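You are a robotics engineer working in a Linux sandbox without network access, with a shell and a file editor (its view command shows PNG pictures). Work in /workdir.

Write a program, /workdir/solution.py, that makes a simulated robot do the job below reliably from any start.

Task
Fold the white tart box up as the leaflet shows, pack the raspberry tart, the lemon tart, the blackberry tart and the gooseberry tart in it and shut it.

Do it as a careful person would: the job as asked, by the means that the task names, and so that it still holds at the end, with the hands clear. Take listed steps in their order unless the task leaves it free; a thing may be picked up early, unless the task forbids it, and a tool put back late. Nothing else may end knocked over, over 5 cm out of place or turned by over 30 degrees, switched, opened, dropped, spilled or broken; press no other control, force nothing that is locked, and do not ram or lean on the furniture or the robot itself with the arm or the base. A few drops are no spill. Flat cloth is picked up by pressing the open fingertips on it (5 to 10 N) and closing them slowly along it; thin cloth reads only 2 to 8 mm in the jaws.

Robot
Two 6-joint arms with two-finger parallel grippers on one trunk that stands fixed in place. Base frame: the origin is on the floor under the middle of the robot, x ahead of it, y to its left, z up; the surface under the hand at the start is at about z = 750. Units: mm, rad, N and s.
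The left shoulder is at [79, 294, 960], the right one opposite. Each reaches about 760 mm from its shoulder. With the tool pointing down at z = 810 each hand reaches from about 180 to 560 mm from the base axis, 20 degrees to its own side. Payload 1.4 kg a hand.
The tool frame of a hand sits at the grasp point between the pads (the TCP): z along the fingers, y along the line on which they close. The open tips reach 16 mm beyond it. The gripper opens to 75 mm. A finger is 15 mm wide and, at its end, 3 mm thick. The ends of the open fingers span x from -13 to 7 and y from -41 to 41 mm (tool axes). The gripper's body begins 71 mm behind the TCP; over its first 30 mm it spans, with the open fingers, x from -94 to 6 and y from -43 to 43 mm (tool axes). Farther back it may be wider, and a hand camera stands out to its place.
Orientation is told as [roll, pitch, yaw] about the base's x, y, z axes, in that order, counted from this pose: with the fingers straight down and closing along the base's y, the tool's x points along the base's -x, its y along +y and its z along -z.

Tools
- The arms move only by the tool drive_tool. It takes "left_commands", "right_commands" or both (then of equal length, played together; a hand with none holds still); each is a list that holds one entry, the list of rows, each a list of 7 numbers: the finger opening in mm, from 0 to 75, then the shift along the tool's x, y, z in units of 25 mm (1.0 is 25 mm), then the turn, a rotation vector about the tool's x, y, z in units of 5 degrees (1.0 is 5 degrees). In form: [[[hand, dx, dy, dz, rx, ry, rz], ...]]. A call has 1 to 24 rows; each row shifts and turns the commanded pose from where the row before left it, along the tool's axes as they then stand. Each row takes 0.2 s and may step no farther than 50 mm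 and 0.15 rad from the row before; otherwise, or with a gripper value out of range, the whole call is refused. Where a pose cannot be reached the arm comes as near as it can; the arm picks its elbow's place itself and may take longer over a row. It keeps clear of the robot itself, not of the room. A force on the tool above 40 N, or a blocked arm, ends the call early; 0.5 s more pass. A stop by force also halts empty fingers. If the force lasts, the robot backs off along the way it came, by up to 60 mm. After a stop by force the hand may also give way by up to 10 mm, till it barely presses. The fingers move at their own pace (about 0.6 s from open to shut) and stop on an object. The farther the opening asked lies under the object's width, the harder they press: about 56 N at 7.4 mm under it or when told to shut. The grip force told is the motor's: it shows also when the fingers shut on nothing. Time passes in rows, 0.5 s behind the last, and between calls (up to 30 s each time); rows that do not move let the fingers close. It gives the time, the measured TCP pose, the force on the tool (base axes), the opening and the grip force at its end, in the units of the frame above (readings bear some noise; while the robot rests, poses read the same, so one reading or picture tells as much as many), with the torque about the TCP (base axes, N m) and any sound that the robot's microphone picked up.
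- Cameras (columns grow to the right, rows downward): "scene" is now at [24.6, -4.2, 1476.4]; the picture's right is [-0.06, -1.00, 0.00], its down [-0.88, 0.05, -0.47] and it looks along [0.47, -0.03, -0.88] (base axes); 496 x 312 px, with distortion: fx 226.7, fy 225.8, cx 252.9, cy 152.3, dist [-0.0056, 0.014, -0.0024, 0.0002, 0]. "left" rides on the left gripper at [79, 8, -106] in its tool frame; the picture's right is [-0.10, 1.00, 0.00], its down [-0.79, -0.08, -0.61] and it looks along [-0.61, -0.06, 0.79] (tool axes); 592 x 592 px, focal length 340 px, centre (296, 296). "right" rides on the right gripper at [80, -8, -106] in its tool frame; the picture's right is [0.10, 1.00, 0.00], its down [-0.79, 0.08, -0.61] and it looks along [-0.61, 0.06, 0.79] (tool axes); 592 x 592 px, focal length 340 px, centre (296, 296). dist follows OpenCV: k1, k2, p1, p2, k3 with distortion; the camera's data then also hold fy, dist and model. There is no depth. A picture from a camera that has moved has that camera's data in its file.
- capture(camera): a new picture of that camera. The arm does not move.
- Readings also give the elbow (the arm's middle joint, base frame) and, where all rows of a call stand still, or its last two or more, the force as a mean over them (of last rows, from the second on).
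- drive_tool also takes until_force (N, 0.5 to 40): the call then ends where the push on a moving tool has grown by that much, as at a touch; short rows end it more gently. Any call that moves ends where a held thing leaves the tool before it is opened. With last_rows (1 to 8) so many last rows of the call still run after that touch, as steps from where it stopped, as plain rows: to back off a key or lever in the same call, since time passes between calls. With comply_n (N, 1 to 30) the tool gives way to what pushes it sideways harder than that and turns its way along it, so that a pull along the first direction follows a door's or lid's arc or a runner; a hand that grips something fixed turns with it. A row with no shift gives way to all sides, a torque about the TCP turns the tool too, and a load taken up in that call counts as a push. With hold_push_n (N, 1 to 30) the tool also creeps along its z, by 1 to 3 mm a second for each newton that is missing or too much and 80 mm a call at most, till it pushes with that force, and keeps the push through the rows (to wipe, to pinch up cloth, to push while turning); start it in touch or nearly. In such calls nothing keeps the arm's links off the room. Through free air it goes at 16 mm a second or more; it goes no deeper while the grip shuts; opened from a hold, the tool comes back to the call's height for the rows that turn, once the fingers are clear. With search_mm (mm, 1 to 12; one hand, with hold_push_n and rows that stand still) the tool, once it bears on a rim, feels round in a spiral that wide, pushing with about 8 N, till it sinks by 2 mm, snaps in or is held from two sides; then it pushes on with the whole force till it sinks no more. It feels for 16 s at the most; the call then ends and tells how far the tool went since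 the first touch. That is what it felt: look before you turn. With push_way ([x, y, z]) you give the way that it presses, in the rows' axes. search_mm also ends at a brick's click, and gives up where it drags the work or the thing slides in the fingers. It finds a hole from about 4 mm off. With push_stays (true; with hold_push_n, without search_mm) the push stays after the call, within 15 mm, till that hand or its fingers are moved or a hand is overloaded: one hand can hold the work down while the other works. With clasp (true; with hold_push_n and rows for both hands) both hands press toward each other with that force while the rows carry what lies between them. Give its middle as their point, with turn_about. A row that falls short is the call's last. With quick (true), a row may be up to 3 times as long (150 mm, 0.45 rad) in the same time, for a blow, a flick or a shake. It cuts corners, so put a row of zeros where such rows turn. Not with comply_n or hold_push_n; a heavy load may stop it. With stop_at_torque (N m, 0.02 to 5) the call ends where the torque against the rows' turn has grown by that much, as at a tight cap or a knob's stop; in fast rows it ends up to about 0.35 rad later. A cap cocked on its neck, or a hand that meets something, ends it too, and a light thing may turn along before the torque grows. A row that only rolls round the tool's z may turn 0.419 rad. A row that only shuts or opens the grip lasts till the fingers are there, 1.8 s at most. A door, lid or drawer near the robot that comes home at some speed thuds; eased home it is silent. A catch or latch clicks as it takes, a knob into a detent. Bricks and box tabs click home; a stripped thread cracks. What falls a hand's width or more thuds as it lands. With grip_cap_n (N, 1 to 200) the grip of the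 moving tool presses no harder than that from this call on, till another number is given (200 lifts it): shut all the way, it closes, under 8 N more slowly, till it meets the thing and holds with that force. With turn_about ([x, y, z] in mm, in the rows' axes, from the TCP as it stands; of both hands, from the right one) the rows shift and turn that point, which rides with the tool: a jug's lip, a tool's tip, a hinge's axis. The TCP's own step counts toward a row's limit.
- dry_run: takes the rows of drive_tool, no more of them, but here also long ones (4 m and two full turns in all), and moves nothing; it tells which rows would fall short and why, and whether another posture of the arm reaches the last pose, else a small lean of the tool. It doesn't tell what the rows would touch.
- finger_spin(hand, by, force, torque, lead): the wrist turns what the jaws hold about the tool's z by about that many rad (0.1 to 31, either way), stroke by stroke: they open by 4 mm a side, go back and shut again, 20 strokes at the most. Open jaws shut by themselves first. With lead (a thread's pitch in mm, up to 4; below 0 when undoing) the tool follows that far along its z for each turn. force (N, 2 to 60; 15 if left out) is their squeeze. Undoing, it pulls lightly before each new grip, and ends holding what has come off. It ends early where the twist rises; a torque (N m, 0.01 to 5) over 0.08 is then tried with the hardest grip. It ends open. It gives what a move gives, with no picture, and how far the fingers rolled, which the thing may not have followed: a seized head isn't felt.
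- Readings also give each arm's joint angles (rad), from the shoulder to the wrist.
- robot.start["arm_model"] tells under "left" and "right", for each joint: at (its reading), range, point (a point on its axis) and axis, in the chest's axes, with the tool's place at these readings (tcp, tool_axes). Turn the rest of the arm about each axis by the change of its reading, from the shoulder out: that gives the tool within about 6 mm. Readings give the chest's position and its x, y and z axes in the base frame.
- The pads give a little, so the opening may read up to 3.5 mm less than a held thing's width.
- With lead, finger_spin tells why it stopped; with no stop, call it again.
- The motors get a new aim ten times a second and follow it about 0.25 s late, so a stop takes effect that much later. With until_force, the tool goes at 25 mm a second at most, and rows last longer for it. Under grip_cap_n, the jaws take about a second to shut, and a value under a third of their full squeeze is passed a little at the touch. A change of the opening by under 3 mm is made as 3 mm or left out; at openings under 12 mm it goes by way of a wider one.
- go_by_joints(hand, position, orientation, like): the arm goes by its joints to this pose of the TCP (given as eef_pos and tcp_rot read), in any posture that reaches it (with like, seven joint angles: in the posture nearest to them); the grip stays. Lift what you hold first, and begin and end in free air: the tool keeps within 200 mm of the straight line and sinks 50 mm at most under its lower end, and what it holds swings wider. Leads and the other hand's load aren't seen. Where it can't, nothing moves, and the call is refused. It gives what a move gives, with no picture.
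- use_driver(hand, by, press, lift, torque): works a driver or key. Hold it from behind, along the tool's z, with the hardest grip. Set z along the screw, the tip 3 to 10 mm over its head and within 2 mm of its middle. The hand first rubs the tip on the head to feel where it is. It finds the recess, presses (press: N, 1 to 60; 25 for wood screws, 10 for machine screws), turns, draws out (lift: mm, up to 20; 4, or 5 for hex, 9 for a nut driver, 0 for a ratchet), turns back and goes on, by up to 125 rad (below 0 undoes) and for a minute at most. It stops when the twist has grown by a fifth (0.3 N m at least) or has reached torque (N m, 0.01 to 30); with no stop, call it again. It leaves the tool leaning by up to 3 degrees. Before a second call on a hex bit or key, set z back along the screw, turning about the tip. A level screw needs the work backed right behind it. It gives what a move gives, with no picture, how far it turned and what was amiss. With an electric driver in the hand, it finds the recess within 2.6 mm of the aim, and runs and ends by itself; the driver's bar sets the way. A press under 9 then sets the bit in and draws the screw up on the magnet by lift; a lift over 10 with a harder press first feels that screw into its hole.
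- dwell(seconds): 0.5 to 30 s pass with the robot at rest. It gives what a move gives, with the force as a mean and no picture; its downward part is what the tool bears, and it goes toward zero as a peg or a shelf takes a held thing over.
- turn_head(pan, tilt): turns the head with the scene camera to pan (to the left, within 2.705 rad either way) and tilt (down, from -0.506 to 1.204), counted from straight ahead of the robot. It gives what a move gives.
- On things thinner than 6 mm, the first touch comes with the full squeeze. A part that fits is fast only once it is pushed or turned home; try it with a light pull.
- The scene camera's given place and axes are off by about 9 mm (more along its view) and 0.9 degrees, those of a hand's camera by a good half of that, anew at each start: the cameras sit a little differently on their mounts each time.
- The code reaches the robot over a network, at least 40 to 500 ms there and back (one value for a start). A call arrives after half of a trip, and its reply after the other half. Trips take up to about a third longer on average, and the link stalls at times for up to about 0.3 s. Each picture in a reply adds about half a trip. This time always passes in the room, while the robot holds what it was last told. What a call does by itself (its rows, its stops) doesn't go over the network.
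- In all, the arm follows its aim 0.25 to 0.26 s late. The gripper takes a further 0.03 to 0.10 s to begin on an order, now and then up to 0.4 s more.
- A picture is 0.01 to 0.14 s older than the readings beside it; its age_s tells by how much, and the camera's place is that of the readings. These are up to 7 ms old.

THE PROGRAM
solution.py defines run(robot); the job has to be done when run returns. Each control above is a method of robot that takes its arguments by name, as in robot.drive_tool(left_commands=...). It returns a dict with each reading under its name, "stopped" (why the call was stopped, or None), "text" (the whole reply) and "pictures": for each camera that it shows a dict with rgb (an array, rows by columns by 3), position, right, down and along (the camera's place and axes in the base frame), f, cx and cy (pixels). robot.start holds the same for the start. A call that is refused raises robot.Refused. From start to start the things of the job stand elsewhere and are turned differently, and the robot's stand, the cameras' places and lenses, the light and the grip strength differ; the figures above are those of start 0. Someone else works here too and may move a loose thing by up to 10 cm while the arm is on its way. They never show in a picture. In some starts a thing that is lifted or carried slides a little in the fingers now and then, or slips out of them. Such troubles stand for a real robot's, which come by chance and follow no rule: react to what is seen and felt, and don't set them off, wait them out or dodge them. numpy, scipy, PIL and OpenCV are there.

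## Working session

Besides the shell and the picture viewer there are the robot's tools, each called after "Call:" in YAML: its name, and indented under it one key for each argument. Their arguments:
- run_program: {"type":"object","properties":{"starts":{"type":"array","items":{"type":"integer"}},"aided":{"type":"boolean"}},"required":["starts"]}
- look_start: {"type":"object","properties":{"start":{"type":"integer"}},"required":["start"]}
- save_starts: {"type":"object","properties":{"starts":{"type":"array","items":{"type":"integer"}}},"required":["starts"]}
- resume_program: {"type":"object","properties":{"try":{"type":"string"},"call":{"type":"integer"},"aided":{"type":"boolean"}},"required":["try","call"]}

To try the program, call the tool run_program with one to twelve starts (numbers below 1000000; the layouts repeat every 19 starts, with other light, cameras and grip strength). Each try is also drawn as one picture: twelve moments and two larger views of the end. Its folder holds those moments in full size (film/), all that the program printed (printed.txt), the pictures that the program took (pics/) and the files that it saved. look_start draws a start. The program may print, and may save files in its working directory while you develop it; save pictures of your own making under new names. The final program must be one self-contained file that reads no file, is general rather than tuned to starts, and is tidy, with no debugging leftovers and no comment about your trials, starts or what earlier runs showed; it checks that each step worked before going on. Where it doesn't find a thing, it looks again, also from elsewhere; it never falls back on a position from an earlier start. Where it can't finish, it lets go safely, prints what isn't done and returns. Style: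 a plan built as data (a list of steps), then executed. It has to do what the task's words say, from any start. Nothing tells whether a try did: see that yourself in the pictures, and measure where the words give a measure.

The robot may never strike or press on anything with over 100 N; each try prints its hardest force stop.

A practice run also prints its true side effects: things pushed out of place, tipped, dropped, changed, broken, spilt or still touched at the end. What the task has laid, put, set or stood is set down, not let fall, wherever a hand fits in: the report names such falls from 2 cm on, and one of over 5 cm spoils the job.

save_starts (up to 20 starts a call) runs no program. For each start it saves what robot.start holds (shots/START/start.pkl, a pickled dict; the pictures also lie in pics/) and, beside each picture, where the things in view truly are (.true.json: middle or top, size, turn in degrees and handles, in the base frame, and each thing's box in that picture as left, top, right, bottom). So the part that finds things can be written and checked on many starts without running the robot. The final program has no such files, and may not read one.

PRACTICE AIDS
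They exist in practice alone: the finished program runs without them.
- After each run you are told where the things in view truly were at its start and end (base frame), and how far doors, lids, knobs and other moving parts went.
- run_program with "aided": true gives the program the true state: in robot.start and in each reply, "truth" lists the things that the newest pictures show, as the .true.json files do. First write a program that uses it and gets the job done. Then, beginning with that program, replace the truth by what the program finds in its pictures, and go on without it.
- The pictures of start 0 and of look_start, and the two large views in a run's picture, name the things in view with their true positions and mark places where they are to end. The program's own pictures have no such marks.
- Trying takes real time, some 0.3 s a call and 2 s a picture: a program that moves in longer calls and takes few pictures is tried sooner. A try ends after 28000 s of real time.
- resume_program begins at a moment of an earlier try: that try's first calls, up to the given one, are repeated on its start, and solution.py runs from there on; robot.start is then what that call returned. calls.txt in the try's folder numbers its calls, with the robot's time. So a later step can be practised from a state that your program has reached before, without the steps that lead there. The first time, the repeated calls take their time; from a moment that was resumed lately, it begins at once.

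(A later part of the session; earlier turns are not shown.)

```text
truly, parts that move: white tart box right front ear turns from 90 (shut) to 0 (open) degrees: -0 at the start, -27.8 to 139 on the way, 89.6 at the end; white tart box right side turns from 90 (shut) to 0 (open) degrees: 0 at the start, 0 to 148.1 on the way, 90.1 at the end; white tart box front wall turns from 90 (shut) to 0 (open) degrees: -0 at the start, -1.4 to 90.6 on the way, 89.5 at the end; white tart box wall top turns from 90 (shut) to 0 (open) degrees: -0 at the start, -0.2 to 113.7 on the way, 80.6 at the end; white tart box inner wall turns from 90 (shut) to 0 (open) degrees: 0 at the start, 0 to 107.9 on the way, 98.5 at the end; white tart box left front ear turns from 90 (shut) to 0 (open) degrees: -0 at the start, -36.7 to 140.3 on the way, 89.6 at the end; white tart box right back ear turns from 90 (shut) to 0 (open) degrees: 0 at the start, -27.9 to 150.1 on the way, 89.4 at the end; white tart box left side turns from 90 (shut) to 0 (open) degrees: 0 at the start, 0 to 150.2 on the way, 90.6 at the end
The box is folded, packed and shut.

start 106: the program ran to its end; ended at 1490 s after 557 calls; force stops 0; side effects: none; picture: runs/130_start106/film.png
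truly, at the start (base frame, mm): white tart box middle [360.0, -307.0, 751.0], turned 162.0 degrees; raspberry tart middle [509.0, 110.0, 763.0], turned -177.0 degrees; white tart box inside top [360.0, -309.0, 753.0], turned 162.0 degrees; lemon tart middle [423.0, 105.0, 763.0], turned -177.0 degrees; blackberry tart middle [513.0, 24.0, 763.0], turned -177.0 degrees; gooseberry tart middle [427.0, 19.0, 763.0], turned -177.0 degrees; white tart box front wall middle [396.0, -196.0, 751.0], turned to -0.0 degrees (shut 90.0, open 0.0); white tart box right front ear middle [291.0, -161.0, 751.0], turned to -0.0 degrees (shut 90.0, open 0.0); white tart box wall top middle [404.0, -170.0, 751.0], turned to -0.0 degrees (shut 90.0, open 0.0); white tart box right side middle [255.0, -273.0, 751.0], turned to 0.0 degrees (shut 90.0, open 0.0); white tart box inner wall middle [413.0, -144.0, 751.0], turned to 0.0 degrees (shut 90.0, open 0.0); white tart box left front ear middle [502.0, -229.0, 751.0], turned to -0.0 degrees (shut 90.0, open 0.0); white tart box left side middle [466.0, -341.0, 751.0], turned to 0.0 degrees (shut 90.0, open 0.0); white tart box right back ear middle [220.0, -383.0, 751.0], turned to 0.0 degrees (shut 90.0, open 0.0); white tart box back wall middle [325.0, -418.0, 751.0], turned to -0.0 degrees (shut 90.0, open 0.0); white tart box left back ear middle [431.0, -451.0, 751.0], turned to 0.0 degrees (shut 90.0, open 0.0)
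truly, at the end (base frame, mm): white tart box middle [453.0, -179.0, 751.0], turned 162.0 degrees; raspberry tart middle [472.0, -226.0, 762.0], turned 63.0 degrees; white tart box inside top [453.0, -181.0, 753.0], turned 162.0 degrees; lemon tart middle [412.0, -202.0, 762.0], turned 169.0 degrees; blackberry tart middle [496.0, -156.0, 762.0], turned 168.0 degrees; gooseberry tart middle [433.0, -141.0, 762.0], turned 169.0 degrees; white tart box right back ear middle [371.0, -245.0, 775.0], turned to 89.5 degrees (shut 90.0, open 0.0); white tart box back wall middle [425.0, -267.0, 776.0], turned to 87.6 degrees (shut 90.0, open 0.0); white tart box left back ear middle [482.0, -281.0, 776.0], turned to 89.5 degrees (shut 90.0, open 0.0); white tart box right lid wing middle [376.0, -159.0, 778.0], turned to 98.2 degrees (shut 90.0, open 0.0); white tart box right side middle [371.0, -153.0, 776.0], turned to 91.3 degrees (shut 90.0, open 0.0); white tart box lid middle [451.0, -186.0, 797.0], turned to 94.5 degrees (shut 90.0, open 0.0); white tart box left side middle [535.0, -205.0, 776.0], turned to 90.8 degrees (shut 90.0, open 0.0); white tart box right front ear middle [426.0, -78.0, 775.0], turned to 89.6 degrees (shut 90.0, open 0.0); white tart box wall top middle [480.0, -95.0, 801.0], turned to 80.6 degrees (shut 90.0, open 0.0); white tart box lid flap middle [478.0, -103.0, 774.0], turned to 85.3 degrees (shut 90.0, open 0.0)
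truly, parts that move: white tart box front wall turns from 90 (shut) to 0 (open) degrees: -0 at the start, -1.3 to 90.5 on the way, 89.5 at the end; white tart box right front ear turns from 90 (shut) to 0 (open) degrees: -0 at the start, -29.6 to 140.8 on the way, 89.6 at the end; white tart box wall top turns from 90 (shut) to 0 (open) degrees: -0 at the start, -0.1 to 114.1 on the way, 80.6 at the end; white tart box right side turns from 90 (shut) to 0 (open) degrees: 0 at the start, 0 to 148.6 on the way, 91.3 at the end; white tart box inner wall turns from 90 (shut) to 0 (open) degrees: 0 at the start, 0 to 110.5 on the way, 98.5 at the end; white tart box left front ear turns from 90 (shut) to 0 (open) degrees: -0 at the start, -40.2 to 140.6 on the way, 89.6 at the end; white tart box left side turns from 90 (shut) to 0 (open) degrees: 0 at the start, 0 to 151.1 on the way, 90.8 at the end; white tart box right back ear turns from 90 (shut) to 0 (open) degrees: 0 at the start, -30.2 to 148.5 on the way, 89.5 at the end
The box is folded, packed and shut.

start 108: the program ran to its end; ended at 1708 s after 561 calls; force stops 0; side effects: none; picture: runs/130_start108/film.png
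truly, at the start (base frame, mm): white tart box middle [407.0, -90.0, 751.0], turned -174.0 degrees; raspberry tart middle [389.0, 283.0, 763.0], turned -57.0 degrees; white tart box inside top [407.0, -92.0, 753.0], turned -174.0 degrees; lemon tart middle [436.0, 210.0, 763.0], turned -57.0 degrees; blackberry tart middle [462.0, 329.0, 763.0], turned -57.0 degrees; gooseberry tart middle [508.0, 256.0, 763.0], turned -57.0 degrees; white tart box right front ear middle [285.0, 16.0, 751.0], turned to -0.0 degrees (shut 90.0, open 0.0); white tart box right side middle [296.0, -101.0, 751.0], turned to 0.0 degrees (shut 90.0, open 0.0); white tart box front wall middle [396.0, 26.0, 751.0], turned to -0.0 degrees (shut 90.0, open 0.0); white tart box wall top middle [393.0, 53.0, 751.0], turned to -0.0 degrees (shut 90.0, open 0.0); white tart box inner wall middle [390.0, 81.0, 751.0], turned to 0.0 degrees (shut 90.0, open 0.0); white tart box right back ear middle [308.0, -216.0, 751.0], turned to 0.0 degrees (shut 90.0, open 0.0); small baking sheet middle [449.0, 270.0, 755.0], turned -57.0 degrees; white tart box back wall middle [418.0, -206.0, 751.0], turned to -0.0 degrees (shut 90.0, open 0.0); white tart box left front ear middle [506.0, 38.0, 751.0], turned to -0.0 degrees (shut 90.0, open 0.0); white tart box left side middle [518.0, -79.0, 751.0], turned to 0.0 degrees (shut 90.0, open 0.0)
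truly, at the end (base frame, mm): white tart box middle [422.0, -126.0, 751.0], turned 165.0 degrees; raspberry tart middle [443.0, -169.0, 762.0], turned -29.0 degrees; white tart box inside top [421.0, -128.0, 753.0], turned 165.0 degrees; lemon tart middle [382.0, -156.0, 762.0], turned -59.0 degrees; blackberry tart middle [463.0, -105.0, 762.0], turned -90.0 degrees; gooseberry tart middle [401.0, -90.0, 762.0], turned -85.0 degrees; white tart box right back ear middle [342.0, -197.0, 776.0], turned to 89.5 degrees (shut 90.0, open 0.0); white tart box back wall middle [398.0, -216.0, 776.0], turned to 87.5 degrees (shut 90.0, open 0.0); small baking sheet middle [449.0, 270.0, 755.0], turned -57.0 degrees; white tart box left back ear middle [456.0, -227.0, 775.0], turned to 89.5 degrees (shut 90.0, open 0.0); white tart box right lid wing middle [343.0, -110.0, 779.0], turned to 96.4 degrees (shut 90.0, open 0.0); white tart box lid middle [420.0, -133.0, 798.0], turned to 93.9 degrees (shut 90.0, open 0.0); white tart box right side middle [338.0, -104.0, 776.0], turned to 90.7 degrees (shut 90.0, open 0.0); white tart box left lid wing middle [497.0, -151.0, 779.0], turned to 98.4 degrees (shut 90.0, open 0.0); white tart box left side middle [505.0, -148.0, 776.0], turned to 91.0 degrees (shut 90.0, open 0.0); white tart box right front ear middle [389.0, -26.0, 776.0], turned to 89.6 degrees (shut 90.0, open 0.0)
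truly, parts that move: white tart box right front ear turns from 90 (shut) to 0 (open) degrees: -0 at the start, -27.8 to 138.5 on the way, 89.6 at the end; white tart box right side turns from 90 (shut) to 0 (open) degrees: 0 at the start, 0 to 147.9 on the way, 90.7 at the end; white tart box front wall turns from 90 (shut) to 0 (open) degrees: -0 at the start, -1.4 to 90.5 on the way, 89.5 at the end; white tart box wall top turns from 90 (shut) to 0 (open) degrees: -0 at the start, -0.3 to 115.8 on the way, 81.4 at the end; white tart box inner wall turns from 90 (shut) to 0 (open) degrees: 0 at the start, 0 to 108.6 on the way, 97.6 at the end; white tart box right back ear turns from 90 (shut) to 0 (open) degrees: 0 at the start, -27.8 to 149.9 on the way, 89.5 at the end; white tart box back wall turns from 90 (shut) to 0 (open) degrees: -0 at the start, -2.1 to 90.5 on the way, 87.5 at the end; white tart box left front ear turns from 90 (shut) to 0 (open) degrees: -0 at the start, -42.2 to 140.7 on the way, 89.6 at the end
fold the flap in: the box is not where it should be
The box is folded, packed and shut.

start 109: the program ran to its end; ended at 1495 s after 552 calls; force stops 1, the hardest at 40 N; side effects: none; picture: runs/130_start109/film.png
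truly, at the start (base frame, mm): white tart box middle [350.0, -206.0, 751.0], turned 161.0 degrees; raspberry tart middle [378.0, 179.0, 763.0], turned -114.0 degrees; white tart box inside top [349.0, -208.0, 753.0], turned 161.0 degrees; lemon tart middle [343.0, 100.0, 763.0], turned -114.0 degrees; blackberry tart middle [456.0, 145.0, 763.0], turned -114.0 degrees; gooseberry tart middle [422.0, 66.0, 763.0], turned -114.0 degrees; white tart box right front ear middle [284.0, -59.0, 751.0], turned to -0.0 degrees (shut 90.0, open 0.0); white tart box front wall middle [388.0, -96.0, 751.0], turned to -0.0 degrees (shut 90.0, open 0.0); small baking sheet middle [400.0, 123.0, 755.0], turned -114.0 degrees; white tart box wall top middle [397.0, -70.0, 751.0], turned to -0.0 degrees (shut 90.0, open 0.0); white tart box inner wall middle [406.0, -44.0, 751.0], turned to 0.0 degrees (shut 90.0, open 0.0); white tart box right side middle [245.0, -170.0, 751.0], turned to 0.0 degrees (shut 90.0, open 0.0); white tart box left front ear middle [493.0, -131.0, 751.0], turned to -0.0 degrees (shut 90.0, open 0.0); white tart box left side middle [455.0, -242.0, 751.0], turned to 0.0 degrees (shut 90.0, open 0.0); white tart box right back ear middle [207.0, -279.0, 751.0], turned to 0.0 degrees (shut 90.0, open 0.0); white tart box back wall middle [312.0, -316.0, 751.0], turned to -0.0 degrees (shut 90.0, open 0.0)
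truly, at the end (base frame, mm): white tart box middle [387.0, -121.0, 751.0], turned -179.0 degrees; raspberry tart middle [411.0, -156.0, 762.0], turned -127.0 degrees; white tart box inside top [387.0, -122.0, 753.0], turned -179.0 degrees; lemon tart middle [347.0, -160.0, 762.0], turned -113.0 degrees; blackberry tart middle [423.0, -98.0, 762.0], turned -82.0 degrees; white tart box right back ear middle [329.0, -210.0, 776.0], turned to 89.5 degrees (shut 90.0, open 0.0); white tart box back wall middle [388.0, -213.0, 776.0], turned to 87.6 degrees (shut 90.0, open 0.0); white tart box right lid wing middle [308.0, -126.0, 778.0], turned to 98.4 degrees (shut 90.0, open 0.0); white tart box right side middle [301.0, -121.0, 776.0], turned to 90.3 degrees (shut 90.0, open 0.0); white tart box left back ear middle [446.0, -209.0, 775.0], turned to 89.5 degrees (shut 90.0, open 0.0); white tart box lid middle [387.0, -128.0, 797.0], turned to 94.6 degrees (shut 90.0, open 0.0); small baking sheet middle [400.0, 122.0, 755.0], turned -114.0 degrees; white tart box left side middle [473.0, -120.0, 776.0], turned to 91.2 degrees (shut 90.0, open 0.0); white tart box wall top middle [386.0, -32.0, 801.0], turned to 80.1 degrees (shut 90.0, open 0.0); white tart box lid flap middle [386.0, -40.0, 774.0], turned to 85.2 degrees (shut 90.0, open 0.0); white tart box inner wall middle [386.0, -36.0, 778.0], turned to 98.9 degrees (shut 90.0, open 0.0)
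truly, parts that move: white tart box right front ear turns from 90 (shut) to 0 (open) degrees: -0 at the start, -28.3 to 139.2 on the way, 89.6 at the end; white tart box front wall turns from 90 (shut) to 0 (open) degrees: -0 at the start, -1 to 90.5 on the way, 89.5 at the end; white tart box wall top turns from 90 (shut) to 0 (open) degrees: -0 at the start, -0.1 to 107.3 on the way, 80.1 at the end; white tart box inner wall turns from 90 (shut) to 0 (open) degrees: 0 at the start, 0 to 108.6 on the way, 98.9 at the end; white tart box right side turns from 90 (shut) to 0 (open) degrees: 0 at the start, 0 to 148.3 on the way, 90.3 at the end; white tart box left front ear turns from 90 (shut) to 0 (open) degrees: -0 at the start, -37.4 to 140.5 on the way, 89.6 at the end; white tart box left side turns from 90 (shut) to 0 (open) degrees: 0 at the start, 0 to 150.4 on the way, 91.2 at the end; white tart box right back ear turns from 90 (shut) to 0 (open) degrees: 0 at the start, -28.9 to 149.4 on the way, 89.5 at the end
stand the other side up: stopped in row 1 (right hand): the force on the tool passed its limit at 40 N (the readings are from after the stop); the commanded pose is now the measured one
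The box is folded, packed and shut.

start 111: the program ran to its end; ended at 1604 s after 587 calls; force stops 0; side effects: none; picture: runs/130_start111/film.png
truly, at the start (base frame, mm): white tart box middle [296.0, -219.0, 751.0], turned 164.0 degrees; raspberry tart middle [491.0, 167.0, 763.0], turned -167.0 degrees; white tart box inside top [296.0, -220.0, 753.0], turned 164.0 degrees; lemon tart middle [407.0, 148.0, 763.0], turned -167.0 degrees; blackberry tart middle [511.0, 84.0, 763.0], turned -167.0 degrees; gooseberry tart middle [427.0, 64.0, 763.0], turned -167.0 degrees; white tart box front wall middle [327.0, -107.0, 751.0], turned to -0.0 degrees (shut 90.0, open 0.0); white tart box wall top middle [335.0, -80.0, 751.0], turned to -0.0 degrees (shut 90.0, open 0.0); white tart box inner wall middle [342.0, -53.0, 751.0], turned to 0.0 degrees (shut 90.0, open 0.0); white tart box right front ear middle [221.0, -76.0, 751.0], turned to -0.0 degrees (shut 90.0, open 0.0); white tart box left front ear middle [435.0, -135.0, 751.0], turned to -0.0 degrees (shut 90.0, open 0.0); white tart box right side middle [189.0, -189.0, 751.0], turned to 0.0 degrees (shut 90.0, open 0.0); white tart box left side middle [403.0, -248.0, 751.0], turned to 0.0 degrees (shut 90.0, open 0.0); white tart box back wall middle [265.0, -331.0, 751.0], turned to -0.0 degrees (shut 90.0, open 0.0); small baking sheet middle [459.0, 116.0, 755.0], turned -167.0 degrees; white tart box left back ear middle [372.0, -360.0, 751.0], turned to 0.0 degrees (shut 90.0, open 0.0)
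truly, at the end (base frame, mm): white tart box middle [396.0, -135.0, 751.0], turned -174.0 degrees; raspberry tart middle [487.0, 172.0, 763.0], turned -167.0 degrees; white tart box inside top [396.0, -137.0, 753.0], turned -174.0 degrees; lemon tart middle [408.0, 148.0, 763.0], turned -167.0 degrees; blackberry tart middle [511.0, 84.0, 763.0], turned -167.0 degrees; gooseberry tart middle [427.0, 64.0, 763.0], turned -167.0 degrees; white tart box right lid wing middle [338.0, -344.0, 840.0], turned to 95.8 degrees (shut 90.0, open 0.0); white tart box lid flap middle [427.0, -414.0, 886.0], turned to 63.7 degrees (shut 90.0, open 0.0); white tart box lid middle [419.0, -342.0, 822.0], turned to -1.9 degrees (shut 90.0, open 0.0); white tart box right back ear middle [347.0, -231.0, 775.0], turned to 87.5 degrees (shut 90.0, open 0.0); white tart box left lid wing middle [496.0, -326.0, 840.0], turned to 98.6 degrees (shut 90.0, open 0.0); white tart box back wall middle [408.0, -247.0, 765.0], turned to 32.4 degrees (shut 90.0, open 0.0); white tart box right side middle [310.0, -145.0, 776.0], turned to 91.0 degrees (shut 90.0, open 0.0); white tart box left back ear middle [464.0, -218.0, 776.0], turned to 88.3 degrees (shut 90.0, open 0.0); small baking sheet middle [459.0, 116.0, 755.0], turned -167.0 degrees; white tart box left side middle [481.0, -126.0, 776.0], turned to 90.8 degrees (shut 90.0, open 0.0)
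truly, parts that move: white tart box front wall turns from 90 (shut) to 0 (open) degrees: -0 at the start, -3.1 to 90.6 on the way, 89.5 at the end; white tart box wall top turns from 90 (shut) to 0 (open) degrees: -0 at the start, -0.2 to 117.1 on the way, 80.9 at the end; white tart box inner wall turns from 90 (shut) to 0 (open) degrees: 0 at the start, 0 to 108.8 on the way, 98.2 at the end; white tart box right front ear turns from 90 (shut) to 0 (open) degrees: -0 at the start, -28.4 to 139.5 on the way, 89.6 at the end; white tart box left front ear turns from 90 (shut) to 0 (open) degrees: -0 at the start, -37.5 to 139.3 on the way, 89.6 at the end; white tart box right side turns from 90 (shut) to 0 (open) degrees: 0 at the start, 0 to 148.4 on the way, 91 at the end; white tart box left side turns from 90 (shut) to 0 (open) degrees: 0 at the start, 0 to 150.4 on the way, 90.8 at the end; white tart box back wall turns from 90 (shut) to 0 (open) degrees: -0 at the start, -2.1 to 90.4 on the way, 32.4 at the end
pack the raspberry tart: the box is not where it should be
pack the raspberry tart: the box is not where it should be
pack the raspberry tart: the box is not where it should be
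pack the raspberry tart: the left hand cannot reach far enough
pack the raspberry tart: the box is not where it should be
Not done: pack the raspberry tart; pack the lemon tart; pack the blackberry tart; pack the gooseberry tart; see that all four are in; shut the lid

start 95: the program ran to its end; ended at 1640 s after 565 calls; force stops 0; side effects: none; picture: runs/130_start95/film.png
truly, at the start (base frame, mm): white tart box middle [444.0, -156.0, 751.0], turned 166.0 degrees; raspberry tart middle [341.0, 183.0, 763.0], turned -32.0 degrees; white tart box inside top [444.0, -158.0, 753.0], turned 166.0 degrees; lemon tart middle [415.0, 138.0, 763.0], turned -32.0 degrees; blackberry tart middle [386.0, 256.0, 763.0], turned -32.0 degrees; gooseberry tart middle [460.0, 211.0, 763.0], turned -32.0 degrees; white tart box right side middle [336.0, -129.0, 751.0], turned to 0.0 degrees (shut 90.0, open 0.0); white tart box right back ear middle [309.0, -242.0, 751.0], turned to 0.0 degrees (shut 90.0, open 0.0); white tart box right front ear middle [365.0, -16.0, 751.0], turned to -0.0 degrees (shut 90.0, open 0.0); white tart box back wall middle [416.0, -269.0, 751.0], turned to -0.0 degrees (shut 90.0, open 0.0); white tart box front wall middle [472.0, -44.0, 751.0], turned to -0.0 degrees (shut 90.0, open 0.0); small baking sheet middle [401.0, 197.0, 755.0], turned -32.0 degrees; white tart box wall top middle [479.0, -17.0, 751.0], turned to -0.0 degrees (shut 90.0, open 0.0); white tart box inner wall middle [486.0, 10.0, 751.0], turned to 0.0 degrees (shut 90.0, open 0.0); white tart box right lid wing middle [290.0, -356.0, 751.0], turned to 0.0 degrees (shut 90.0, open 0.0); white tart box left side middle [552.0, -183.0, 751.0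], turned to 0.0 degrees (shut 90.0, open 0.0)
truly, at the end (base frame, mm): white tart box middle [402.0, -126.0, 751.0], turned 171.0 degrees; raspberry tart middle [432.0, -177.0, 762.0], turned 0.0 degrees; white tart box inside top [402.0, -128.0, 753.0], turned 171.0 degrees; lemon tart middle [362.0, -156.0, 762.0], turned -47.0 degrees; blackberry tart middle [440.0, -97.0, 762.0], turned -18.0 degrees; gooseberry tart middle [369.0, -91.0, 762.0], turned -107.0 degrees; white tart box right back ear middle [330.0, -204.0, 776.0], turned to 89.5 degrees (shut 90.0, open 0.0); white tart box back wall middle [387.0, -218.0, 776.0], turned to 87.6 degrees (shut 90.0, open 0.0); white tart box left back ear middle [446.0, -223.0, 776.0], turned to 89.4 degrees (shut 90.0, open 0.0); small baking sheet middle [401.0, 197.0, 755.0], turned -32.0 degrees; white tart box right lid wing middle [323.0, -118.0, 779.0], turned to 98.1 degrees (shut 90.0, open 0.0); white tart box right side middle [317.0, -112.0, 776.0], turned to 90.6 degrees (shut 90.0, open 0.0); white tart box lid middle [401.0, -133.0, 798.0], turned to 94.1 degrees (shut 90.0, open 0.0); white tart box left lid wing middle [479.0, -143.0, 779.0], turned to 98.3 degrees (shut 90.0, open 0.0); white tart box left side middle [487.0, -140.0, 776.0], turned to 89.8 degrees (shut 90.0, open 0.0); white tart box wall top middle [416.0, -39.0, 801.0], turned to 81.0 degrees (shut 90.0, open 0.0)
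truly, parts that move: white tart box right side turns from 90 (shut) to 0 (open) degrees: 0 at the start, 0 to 148.4 on the way, 90.6 at the end; white tart box right back ear turns from 90 (shut) to 0 (open) degrees: 0 at the start, -29.2 to 149.2 on the way, 89.5 at the end; white tart box right front ear turns from 90 (shut) to 0 (open) degrees: -0 at the start, -28.6 to 138.5 on the way, 89.6 at the end; white tart box back wall turns from 90 (shut) to 0 (open) degrees: -0 at the start, -2.1 to 90.9 on the way, 87.6 at the end; white tart box front wall turns from 90 (shut) to 0 (open) degrees: -0 at the start, -1.2 to 90.6 on the way, 89.5 at the end; white tart box wall top turns from 90 (shut) to 0 (open) degrees: -0 at the start, -0.2 to 114 on the way, 81 at the end; white tart box inner wall turns from 90 (shut) to 0 (open) degrees: 0 at the start, 0 to 108.8 on the way, 98 at the end; white tart box right lid wing turns from 90 (shut) to 0 (open) degrees: 0 at the start, 0 to 166.1 on the way, 98.1 at the end
start the near wing: the box is not where it should be
start the near wing: the box is not where it should be
fold the flap in: the flap is not in the jaws
pack the raspberry tart: the right hand cannot reach far enough
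The box is folded, packed and shut.

start 96: the program ran to its end; ended at 1727 s after 651 calls; force stops 0; side effects: none; picture: runs/130_start96/film.png
truly, at the start (base frame, mm): white tart box middle [386.0, -235.0, 751.0], turned -152.0 degrees; raspberry tart middle [450.0, 44.0, 763.0], turned 65.0 degrees; white tart box inside top [387.0, -237.0, 753.0], turned -152.0 degrees; lemon tart middle [486.0, 122.0, 763.0], turned 65.0 degrees; blackberry tart middle [372.0, 80.0, 763.0], turned 65.0 degrees; gooseberry tart middle [408.0, 158.0, 763.0], turned 65.0 degrees; white tart box right front ear middle [233.0, -184.0, 751.0], turned to -0.0 degrees (shut 90.0, open 0.0); white tart box front wall middle [331.0, -133.0, 751.0], turned to -0.0 degrees (shut 90.0, open 0.0); white tart box wall top middle [318.0, -108.0, 751.0], turned to -0.0 degrees (shut 90.0, open 0.0); white tart box inner wall middle [305.0, -84.0, 751.0], turned to 0.0 degrees (shut 90.0, open 0.0); white tart box right side middle [288.0, -288.0, 751.0], turned to 0.0 degrees (shut 90.0, open 0.0); white tart box left front ear middle [429.0, -79.0, 751.0], turned to -0.0 degrees (shut 90.0, open 0.0); white tart box left side middle [484.0, -183.0, 751.0], turned to 0.0 degrees (shut 90.0, open 0.0); white tart box right back ear middle [343.0, -390.0, 751.0], turned to 0.0 degrees (shut 90.0, open 0.0); white tart box back wall middle [441.0, -338.0, 751.0], turned to -0.0 degrees (shut 90.0, open 0.0); white tart box left back ear middle [539.0, -285.0, 751.0], turned to 0.0 degrees (shut 90.0, open 0.0)
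truly, at the end (base frame, mm): white tart box middle [373.0, -146.0, 751.0], turned 179.0 degrees; raspberry tart middle [410.0, -181.0, 762.0], turned 65.0 degrees; white tart box inside top [373.0, -148.0, 753.0], turned 179.0 degrees; lemon tart middle [345.0, -191.0, 762.0], turned 97.0 degrees; blackberry tart middle [407.0, -108.0, 762.0], turned 81.0 degrees; gooseberry tart middle [341.0, -114.0, 762.0], turned -9.0 degrees; white tart box right back ear middle [313.0, -233.0, 776.0], turned to 89.5 degrees (shut 90.0, open 0.0); white tart box back wall middle [371.0, -238.0, 776.0], turned to 87.5 degrees (shut 90.0, open 0.0); white tart box right lid wing middle [294.0, -148.0, 780.0], turned to 98.0 degrees (shut 90.0, open 0.0); white tart box right side middle [287.0, -144.0, 776.0], turned to 90.6 degrees (shut 90.0, open 0.0); white tart box left back ear middle [430.0, -236.0, 775.0], turned to 89.5 degrees (shut 90.0, open 0.0); white tart box lid middle [373.0, -153.0, 799.0], turned to 93.7 degrees (shut 90.0, open 0.0); white tart box left lid wing middle [453.0, -152.0, 780.0], turned to 97.9 degrees (shut 90.0, open 0.0); small baking sheet middle [429.0, 101.0, 755.0], turned 65.0 degrees; white tart box left side middle [459.0, -148.0, 776.0], turned to 91.1 degrees (shut 90.0, open 0.0); white tart box right front ear middle [319.0, -56.0, 776.0], turned to 89.6 degrees (shut 90.0, open 0.0)
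truly, parts that move: white tart box right front ear turns from 90 (shut) to 0 (open) degrees: -0 at the start, -31.1 to 138.9 on the way, 89.6 at the end; white tart box front wall turns from 90 (shut) to 0 (open) degrees: -0 at the start, -1.6 to 90.6 on the way, 89.5 at the end; white tart box wall top turns from 90 (shut) to 0 (open) degrees: -0 at the start, -0.1 to 113.8 on the way, 80.3 at the end; white tart box inner wall turns from 90 (shut) to 0 (open) degrees: 0 at the start, 0 to 110.5 on the way, 98.8 at the end; white tart box right side turns from 90 (shut) to 0 (open) degrees: 0 at the start, 0 to 149 on the way, 90.6 at the end; white tart box left front ear turns from 90 (shut) to 0 (open) degrees: -0 at the start, -34.1 to 132.5 on the way, 89.6 at the end; white tart box left side turns from 90 (shut) to 0 (open) degrees: 0 at the start, 0 to 149.6 on the way, 91.1 at the end; white tart box right back ear turns from 90 (shut) to 0 (open) degrees: 0 at the start, -31.7 to 149.4 on the way, 89.5 at the end
pack the lemon tart: the left hand cannot reach far enough
The box is folded, packed and shut.

start 100: the program ran to its end; ended at 1780 s after 605 calls; force stops 0; side effects: none; picture: runs/130_start100/film.png
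truly, at the start (base frame, mm): white tart box middle [442.0, -164.0, 751.0], turned 163.0 degrees; raspberry tart middle [537.0, 98.0, 763.0], turned 66.0 degrees; white tart box inside top [442.0, -166.0, 753.0], turned 163.0 degrees; lemon tart middle [571.0, 177.0, 763.0], turned 66.0 degrees; blackberry tart middle [458.0, 133.0, 763.0], turned 66.0 degrees; gooseberry tart middle [492.0, 211.0, 763.0], turned 66.0 degrees; white tart box right side middle [336.0, -131.0, 751.0], turned to 0.0 degrees (shut 90.0, open 0.0); white tart box right front ear middle [371.0, -19.0, 751.0], turned to -0.0 degrees (shut 90.0, open 0.0); white tart box right back ear middle [302.0, -242.0, 751.0], turned to 0.0 degrees (shut 90.0, open 0.0); white tart box front wall middle [477.0, -53.0, 751.0], turned to -0.0 degrees (shut 90.0, open 0.0); small baking sheet middle [515.0, 155.0, 755.0], turned 66.0 degrees; white tart box wall top middle [485.0, -26.0, 751.0], turned to -0.0 degrees (shut 90.0, open 0.0); white tart box back wall middle [408.0, -275.0, 751.0], turned to -0.0 degrees (shut 90.0, open 0.0); white tart box inner wall middle [493.0, 0.0, 751.0], turned to 0.0 degrees (shut 90.0, open 0.0); white tart box left side middle [549.0, -197.0, 751.0], turned to 0.0 degrees (shut 90.0, open 0.0); white tart box right lid wing middle [278.0, -355.0, 751.0], turned to 0.0 degrees (shut 90.0, open 0.0)
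truly, at the end (base frame, mm): white tart box middle [471.0, -101.0, 751.0], turned 173.0 degrees; raspberry tart middle [499.0, -139.0, 762.0], turned 84.0 degrees; white tart box inside top [471.0, -103.0, 753.0], turned 173.0 degrees; lemon tart middle [438.0, -133.0, 762.0], turned 39.0 degrees; blackberry tart middle [511.0, -70.0, 762.0], turned 68.0 degrees; gooseberry tart middle [444.0, -58.0, 762.0], turned 82.0 degrees; white tart box right back ear middle [402.0, -182.0, 775.0], turned to 89.5 degrees (shut 90.0, open 0.0); white tart box back wall middle [460.0, -193.0, 776.0], turned to 87.6 degrees (shut 90.0, open 0.0); white tart box right lid wing middle [391.0, -96.0, 779.0], turned to 96.9 degrees (shut 90.0, open 0.0); white tart box left back ear middle [519.0, -196.0, 776.0], turned to 89.5 degrees (shut 90.0, open 0.0); white tart box right side middle [386.0, -91.0, 776.0], turned to 91.5 degrees (shut 90.0, open 0.0); white tart box lid middle [470.0, -108.0, 798.0], turned to 94.2 degrees (shut 90.0, open 0.0); small baking sheet middle [515.0, 155.0, 755.0], turned 66.0 degrees; white tart box left lid wing middle [549.0, -115.0, 779.0], turned to 98.6 degrees (shut 90.0, open 0.0); white tart box left side middle [557.0, -112.0, 776.0], turned to 90.3 degrees (shut 90.0, open 0.0); white tart box right front ear middle [426.0, -7.0, 775.0], turned to 89.6 degrees (shut 90.0, open 0.0)
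truly, parts that move: white tart box right side turns from 90 (shut) to 0 (open) degrees: 0 at the start, 0 to 147.8 on the way, 91.5 at the end; white tart box right front ear turns from 90 (shut) to 0 (open) degrees: -0 at the start, -27.8 to 138.9 on the way, 89.6 at the end; white tart box right back ear turns from 90 (shut) to 0 (open) degrees: 0 at the start, -27.8 to 148.8 on the way, 89.5 at the end; white tart box front wall turns from 90 (shut) to 0 (open) degrees: -0 at the start, -2.4 to 90.6 on the way, 89.6 at the end; white tart box wall top turns from 90 (shut) to 0 (open) degrees: -0 at the start, -0.2 to 112 on the way, 82.1 at the end; white tart box back wall turns from 90 (shut) to 0 (open) degrees: -0 at the start, -2.2 to 90.6 on the way, 87.6 at the end; white tart box inner wall turns from 90 (shut) to 0 (open) degrees: 0 at the start, 0 to 108.3 on the way, 98.4 at the end; white tart box left side turns from 90 (shut) to 0 (open) degrees: 0 at the start, 0 to 151.6 on the way, 90.3 at the end
pack the raspberry tart: the raspberry tart has moved
pack the raspberry tart: the right hand cannot reach far enough
The box is folded, packed and shut.

start 105: the program ran to its end; ended at 1687 s after 609 calls; force stops 0; side effects: none; picture: runs/130_start105/film.png
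truly, at the start (base frame, mm): white tart box middle [380.0, -71.0, 751.0], turned 178.0 degrees; raspberry tart middle [383.0, 229.0, 763.0], turned -15.0 degrees; white tart box inside top [380.0, -73.0, 753.0], turned 178.0 degrees; lemon tart middle [466.0, 207.0, 763.0], turned -15.0 degrees; blackberry tart middle [405.0, 312.0, 763.0], turned -15.0 degrees; gooseberry tart middle [488.0, 290.0, 763.0], turned -15.0 degrees; white tart box right side middle [269.0, -67.0, 751.0], turned to 0.0 degrees (shut 90.0, open 0.0); white tart box right front ear middle [273.0, 50.0, 751.0], turned to -0.0 degrees (shut 90.0, open 0.0); small baking sheet middle [435.0, 260.0, 755.0], turned -15.0 degrees; white tart box right back ear middle [264.0, -183.0, 751.0], turned to 0.0 degrees (shut 90.0, open 0.0); white tart box front wall middle [384.0, 45.0, 751.0], turned to -0.0 degrees (shut 90.0, open 0.0); white tart box inner wall middle [386.0, 100.0, 751.0], turned to 0.0 degrees (shut 90.0, open 0.0); white tart box wall top middle [385.0, 73.0, 751.0], turned to -0.0 degrees (shut 90.0, open 0.0); white tart box back wall middle [375.0, -188.0, 751.0], turned to -0.0 degrees (shut 90.0, open 0.0); white tart box left side middle [491.0, -76.0, 751.0], turned to 0.0 degrees (shut 90.0, open 0.0); white tart box left front ear middle [495.0, 42.0, 751.0], turned to -0.0 degrees (shut 90.0, open 0.0)
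truly, at the end (base frame, mm): white tart box middle [364.0, -140.0, 751.0], turned 179.0 degrees; raspberry tart middle [398.0, -180.0, 762.0], turned -13.0 degrees; white tart box inside top [364.0, -141.0, 753.0], turned 179.0 degrees; lemon tart middle [330.0, -173.0, 762.0], turned 2.0 degrees; blackberry tart middle [397.0, -108.0, 762.0], turned -104.0 degrees; gooseberry tart middle [332.0, -109.0, 762.0], turned 3.0 degrees; white tart box right back ear middle [304.0, -227.0, 775.0], turned to 89.5 degrees (shut 90.0, open 0.0); white tart box back wall middle [362.0, -232.0, 776.0], turned to 87.6 degrees (shut 90.0, open 0.0); small baking sheet middle [435.0, 260.0, 755.0], turned -15.0 degrees; white tart box left back ear middle [421.0, -229.0, 776.0], turned to 89.5 degrees (shut 90.0, open 0.0); white tart box right lid wing middle [284.0, -143.0, 778.0], turned to 97.7 degrees (shut 90.0, open 0.0); white tart box right side middle [278.0, -138.0, 776.0], turned to 91.1 degrees (shut 90.0, open 0.0); white tart box lid middle [363.0, -147.0, 797.0], turned to 94.6 degrees (shut 90.0, open 0.0); white tart box left side middle [450.0, -141.0, 776.0], turned to 90.5 degrees (shut 90.0, open 0.0); white tart box wall top middle [365.0, -51.0, 801.0], turned to 79.7 degrees (shut 90.0, open 0.0); white tart box lid flap middle [365.0, -59.0, 774.0], turned to 85.2 degrees (shut 90.0, open 0.0)
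truly, parts that move: white tart box right side turns from 90 (shut) to 0 (open) degrees: 0 at the start, 0 to 147.7 on the way, 91.1 at the end; white tart box right front ear turns from 90 (shut) to 0 (open) degrees: -0 at the start, -27.8 to 137.8 on the way, 89.6 at the end; white tart box right back ear turns from 90 (shut) to 0 (open) degrees: 0 at the start, -27.8 to 148.3 on the way, 89.5 at the end; white tart box front wall turns from 90 (shut) to 0 (open) degrees: -0 at the start, -2.3 to 90.5 on the way, 89.5 at the end; white tart box inner wall turns from 90 (shut) to 0 (open) degrees: 0 at the start, 0 to 110.5 on the way, 99.4 at the end; white tart box wall top turns from 90 (shut) to 0 (open) degrees: -0 at the start, -0.2 to 105.2 on the way, 79.7 at the end; white tart box back wall turns from 90 (shut) to 0 (open) degrees: -0 at the start, -2.2 to 90.5 on the way, 87.6 at the end; white tart box left side turns from 90 (shut) to 0 (open) degrees: 0 at the start, 0 to 150.4 on the way, 90.5 at the end
The box is folded, packed and shut.

start 112: the program ran to its end; ended at 1862 s after 618 calls; force stops 0; side effects: none; picture: runs/130_start112/film.png
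truly, at the start (base frame, mm): white tart box middle [457.0, -79.0, 751.0], turned -172.0 degrees; raspberry tart middle [543.0, 308.0, 763.0], turned -175.0 degrees; white tart box inside top [457.0, -81.0, 753.0], turned -172.0 degrees; lemon tart middle [458.0, 300.0, 763.0], turned -175.0 degrees; blackberry tart middle [551.0, 222.0, 763.0], turned -175.0 degrees; gooseberry tart middle [465.0, 215.0, 763.0], turned -175.0 degrees; white tart box right front ear middle [330.0, 21.0, 751.0], turned to -0.0 degrees (shut 90.0, open 0.0); white tart box right side middle [347.0, -95.0, 751.0], turned to 0.0 degrees (shut 90.0, open 0.0); white tart box inner wall middle [432.0, 91.0, 751.0], turned to 0.0 degrees (shut 90.0, open 0.0); white tart box front wall middle [440.0, 36.0, 751.0], turned to -0.0 degrees (shut 90.0, open 0.0); small baking sheet middle [504.0, 261.0, 755.0], turned -175.0 degrees; white tart box wall top middle [436.0, 64.0, 751.0], turned to -0.0 degrees (shut 90.0, open 0.0); white tart box right back ear middle [364.0, -210.0, 751.0], turned to 0.0 degrees (shut 90.0, open 0.0); white tart box back wall middle [474.0, -194.0, 751.0], turned to -0.0 degrees (shut 90.0, open 0.0); white tart box left front ear middle [550.0, 53.0, 751.0], turned to -0.0 degrees (shut 90.0, open 0.0); white tart box left side middle [567.0, -63.0, 751.0], turned to 0.0 degrees (shut 90.0, open 0.0)
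truly, at the end (base frame, mm): white tart box middle [409.0, -34.0, 751.0], turned -167.0 degrees; raspberry tart middle [448.0, -62.0, 762.0], turned -159.0 degrees; white tart box inside top [409.0, -36.0, 753.0], turned -167.0 degrees; lemon tart middle [383.0, -75.0, 762.0], turned -178.0 degrees; blackberry tart middle [435.0, 3.0, 762.0], turned 126.0 degrees; gooseberry tart middle [371.0, -16.0, 762.0], turned -176.0 degrees; small baking sheet middle [505.0, 261.0, 755.0], turned -175.0 degrees; white tart box right back ear middle [371.0, -133.0, 775.0], turned to 89.5 degrees (shut 90.0, open 0.0); white tart box back wall middle [429.0, -124.0, 776.0], turned to 87.6 degrees (shut 90.0, open 0.0); white tart box wall top middle [390.0, 52.0, 801.0], turned to 80.5 degrees (shut 90.0, open 0.0); white tart box front wall middle [389.0, 56.0, 776.0], turned to 89.5 degrees (shut 90.0, open 0.0); white tart box right lid wing middle [332.0, -55.0, 779.0], turned to 98.1 degrees (shut 90.0, open 0.0); white tart box right side middle [325.0, -53.0, 776.0], turned to 91.3 degrees (shut 90.0, open 0.0); white tart box inner wall middle [390.0, 49.0, 777.0], turned to 98.6 degrees (shut 90.0, open 0.0); white tart box lid flap middle [391.0, 44.0, 776.0], turned to 85.9 degrees (shut 90.0, open 0.0); white tart box left back ear middle [486.0, -107.0, 776.0], turned to 89.6 degrees (shut 90.0, open 0.0)
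truly, parts that move: white tart box right front ear turns from 90 (shut) to 0 (open) degrees: -0 at the start, -26.7 to 138.7 on the way, 89.6 at the end; white tart box right side turns from 90 (shut) to 0 (open) degrees: 0 at the start, 0 to 147.3 on the way, 91.3 at the end; white tart box inner wall turns from 90 (shut) to 0 (open) degrees: 0 at the start, 0 to 108.7 on the way, 98.6 at the end; white tart box front wall turns from 90 (shut) to 0 (open) degrees: -0 at the start, -2.2 to 90.6 on the way, 89.5 at the end; white tart box wall top turns from 90 (shut) to 0 (open) degrees: -0 at the start, -0.1 to 113.7 on the way, 80.5 at the end; white tart box right back ear turns from 90 (shut) to 0 (open) degrees: 0 at the start, -27.1 to 149.2 on the way, 89.5 at the end; white tart box back wall turns from 90 (shut) to 0 (open) degrees: -0 at the start, -5.5 to 90.5 on the way, 87.6 at the end; white tart box left front ear turns from 90 (shut) to 0 (open) degrees: -0 at the start, -36.8 to 141.1 on the way, 89.6 at the end
pack the lemon tart: stopped in row 24 (left hand): the held thing left the tool; the commanded pose is now the measured one
The box is folded, packed and shut.
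```

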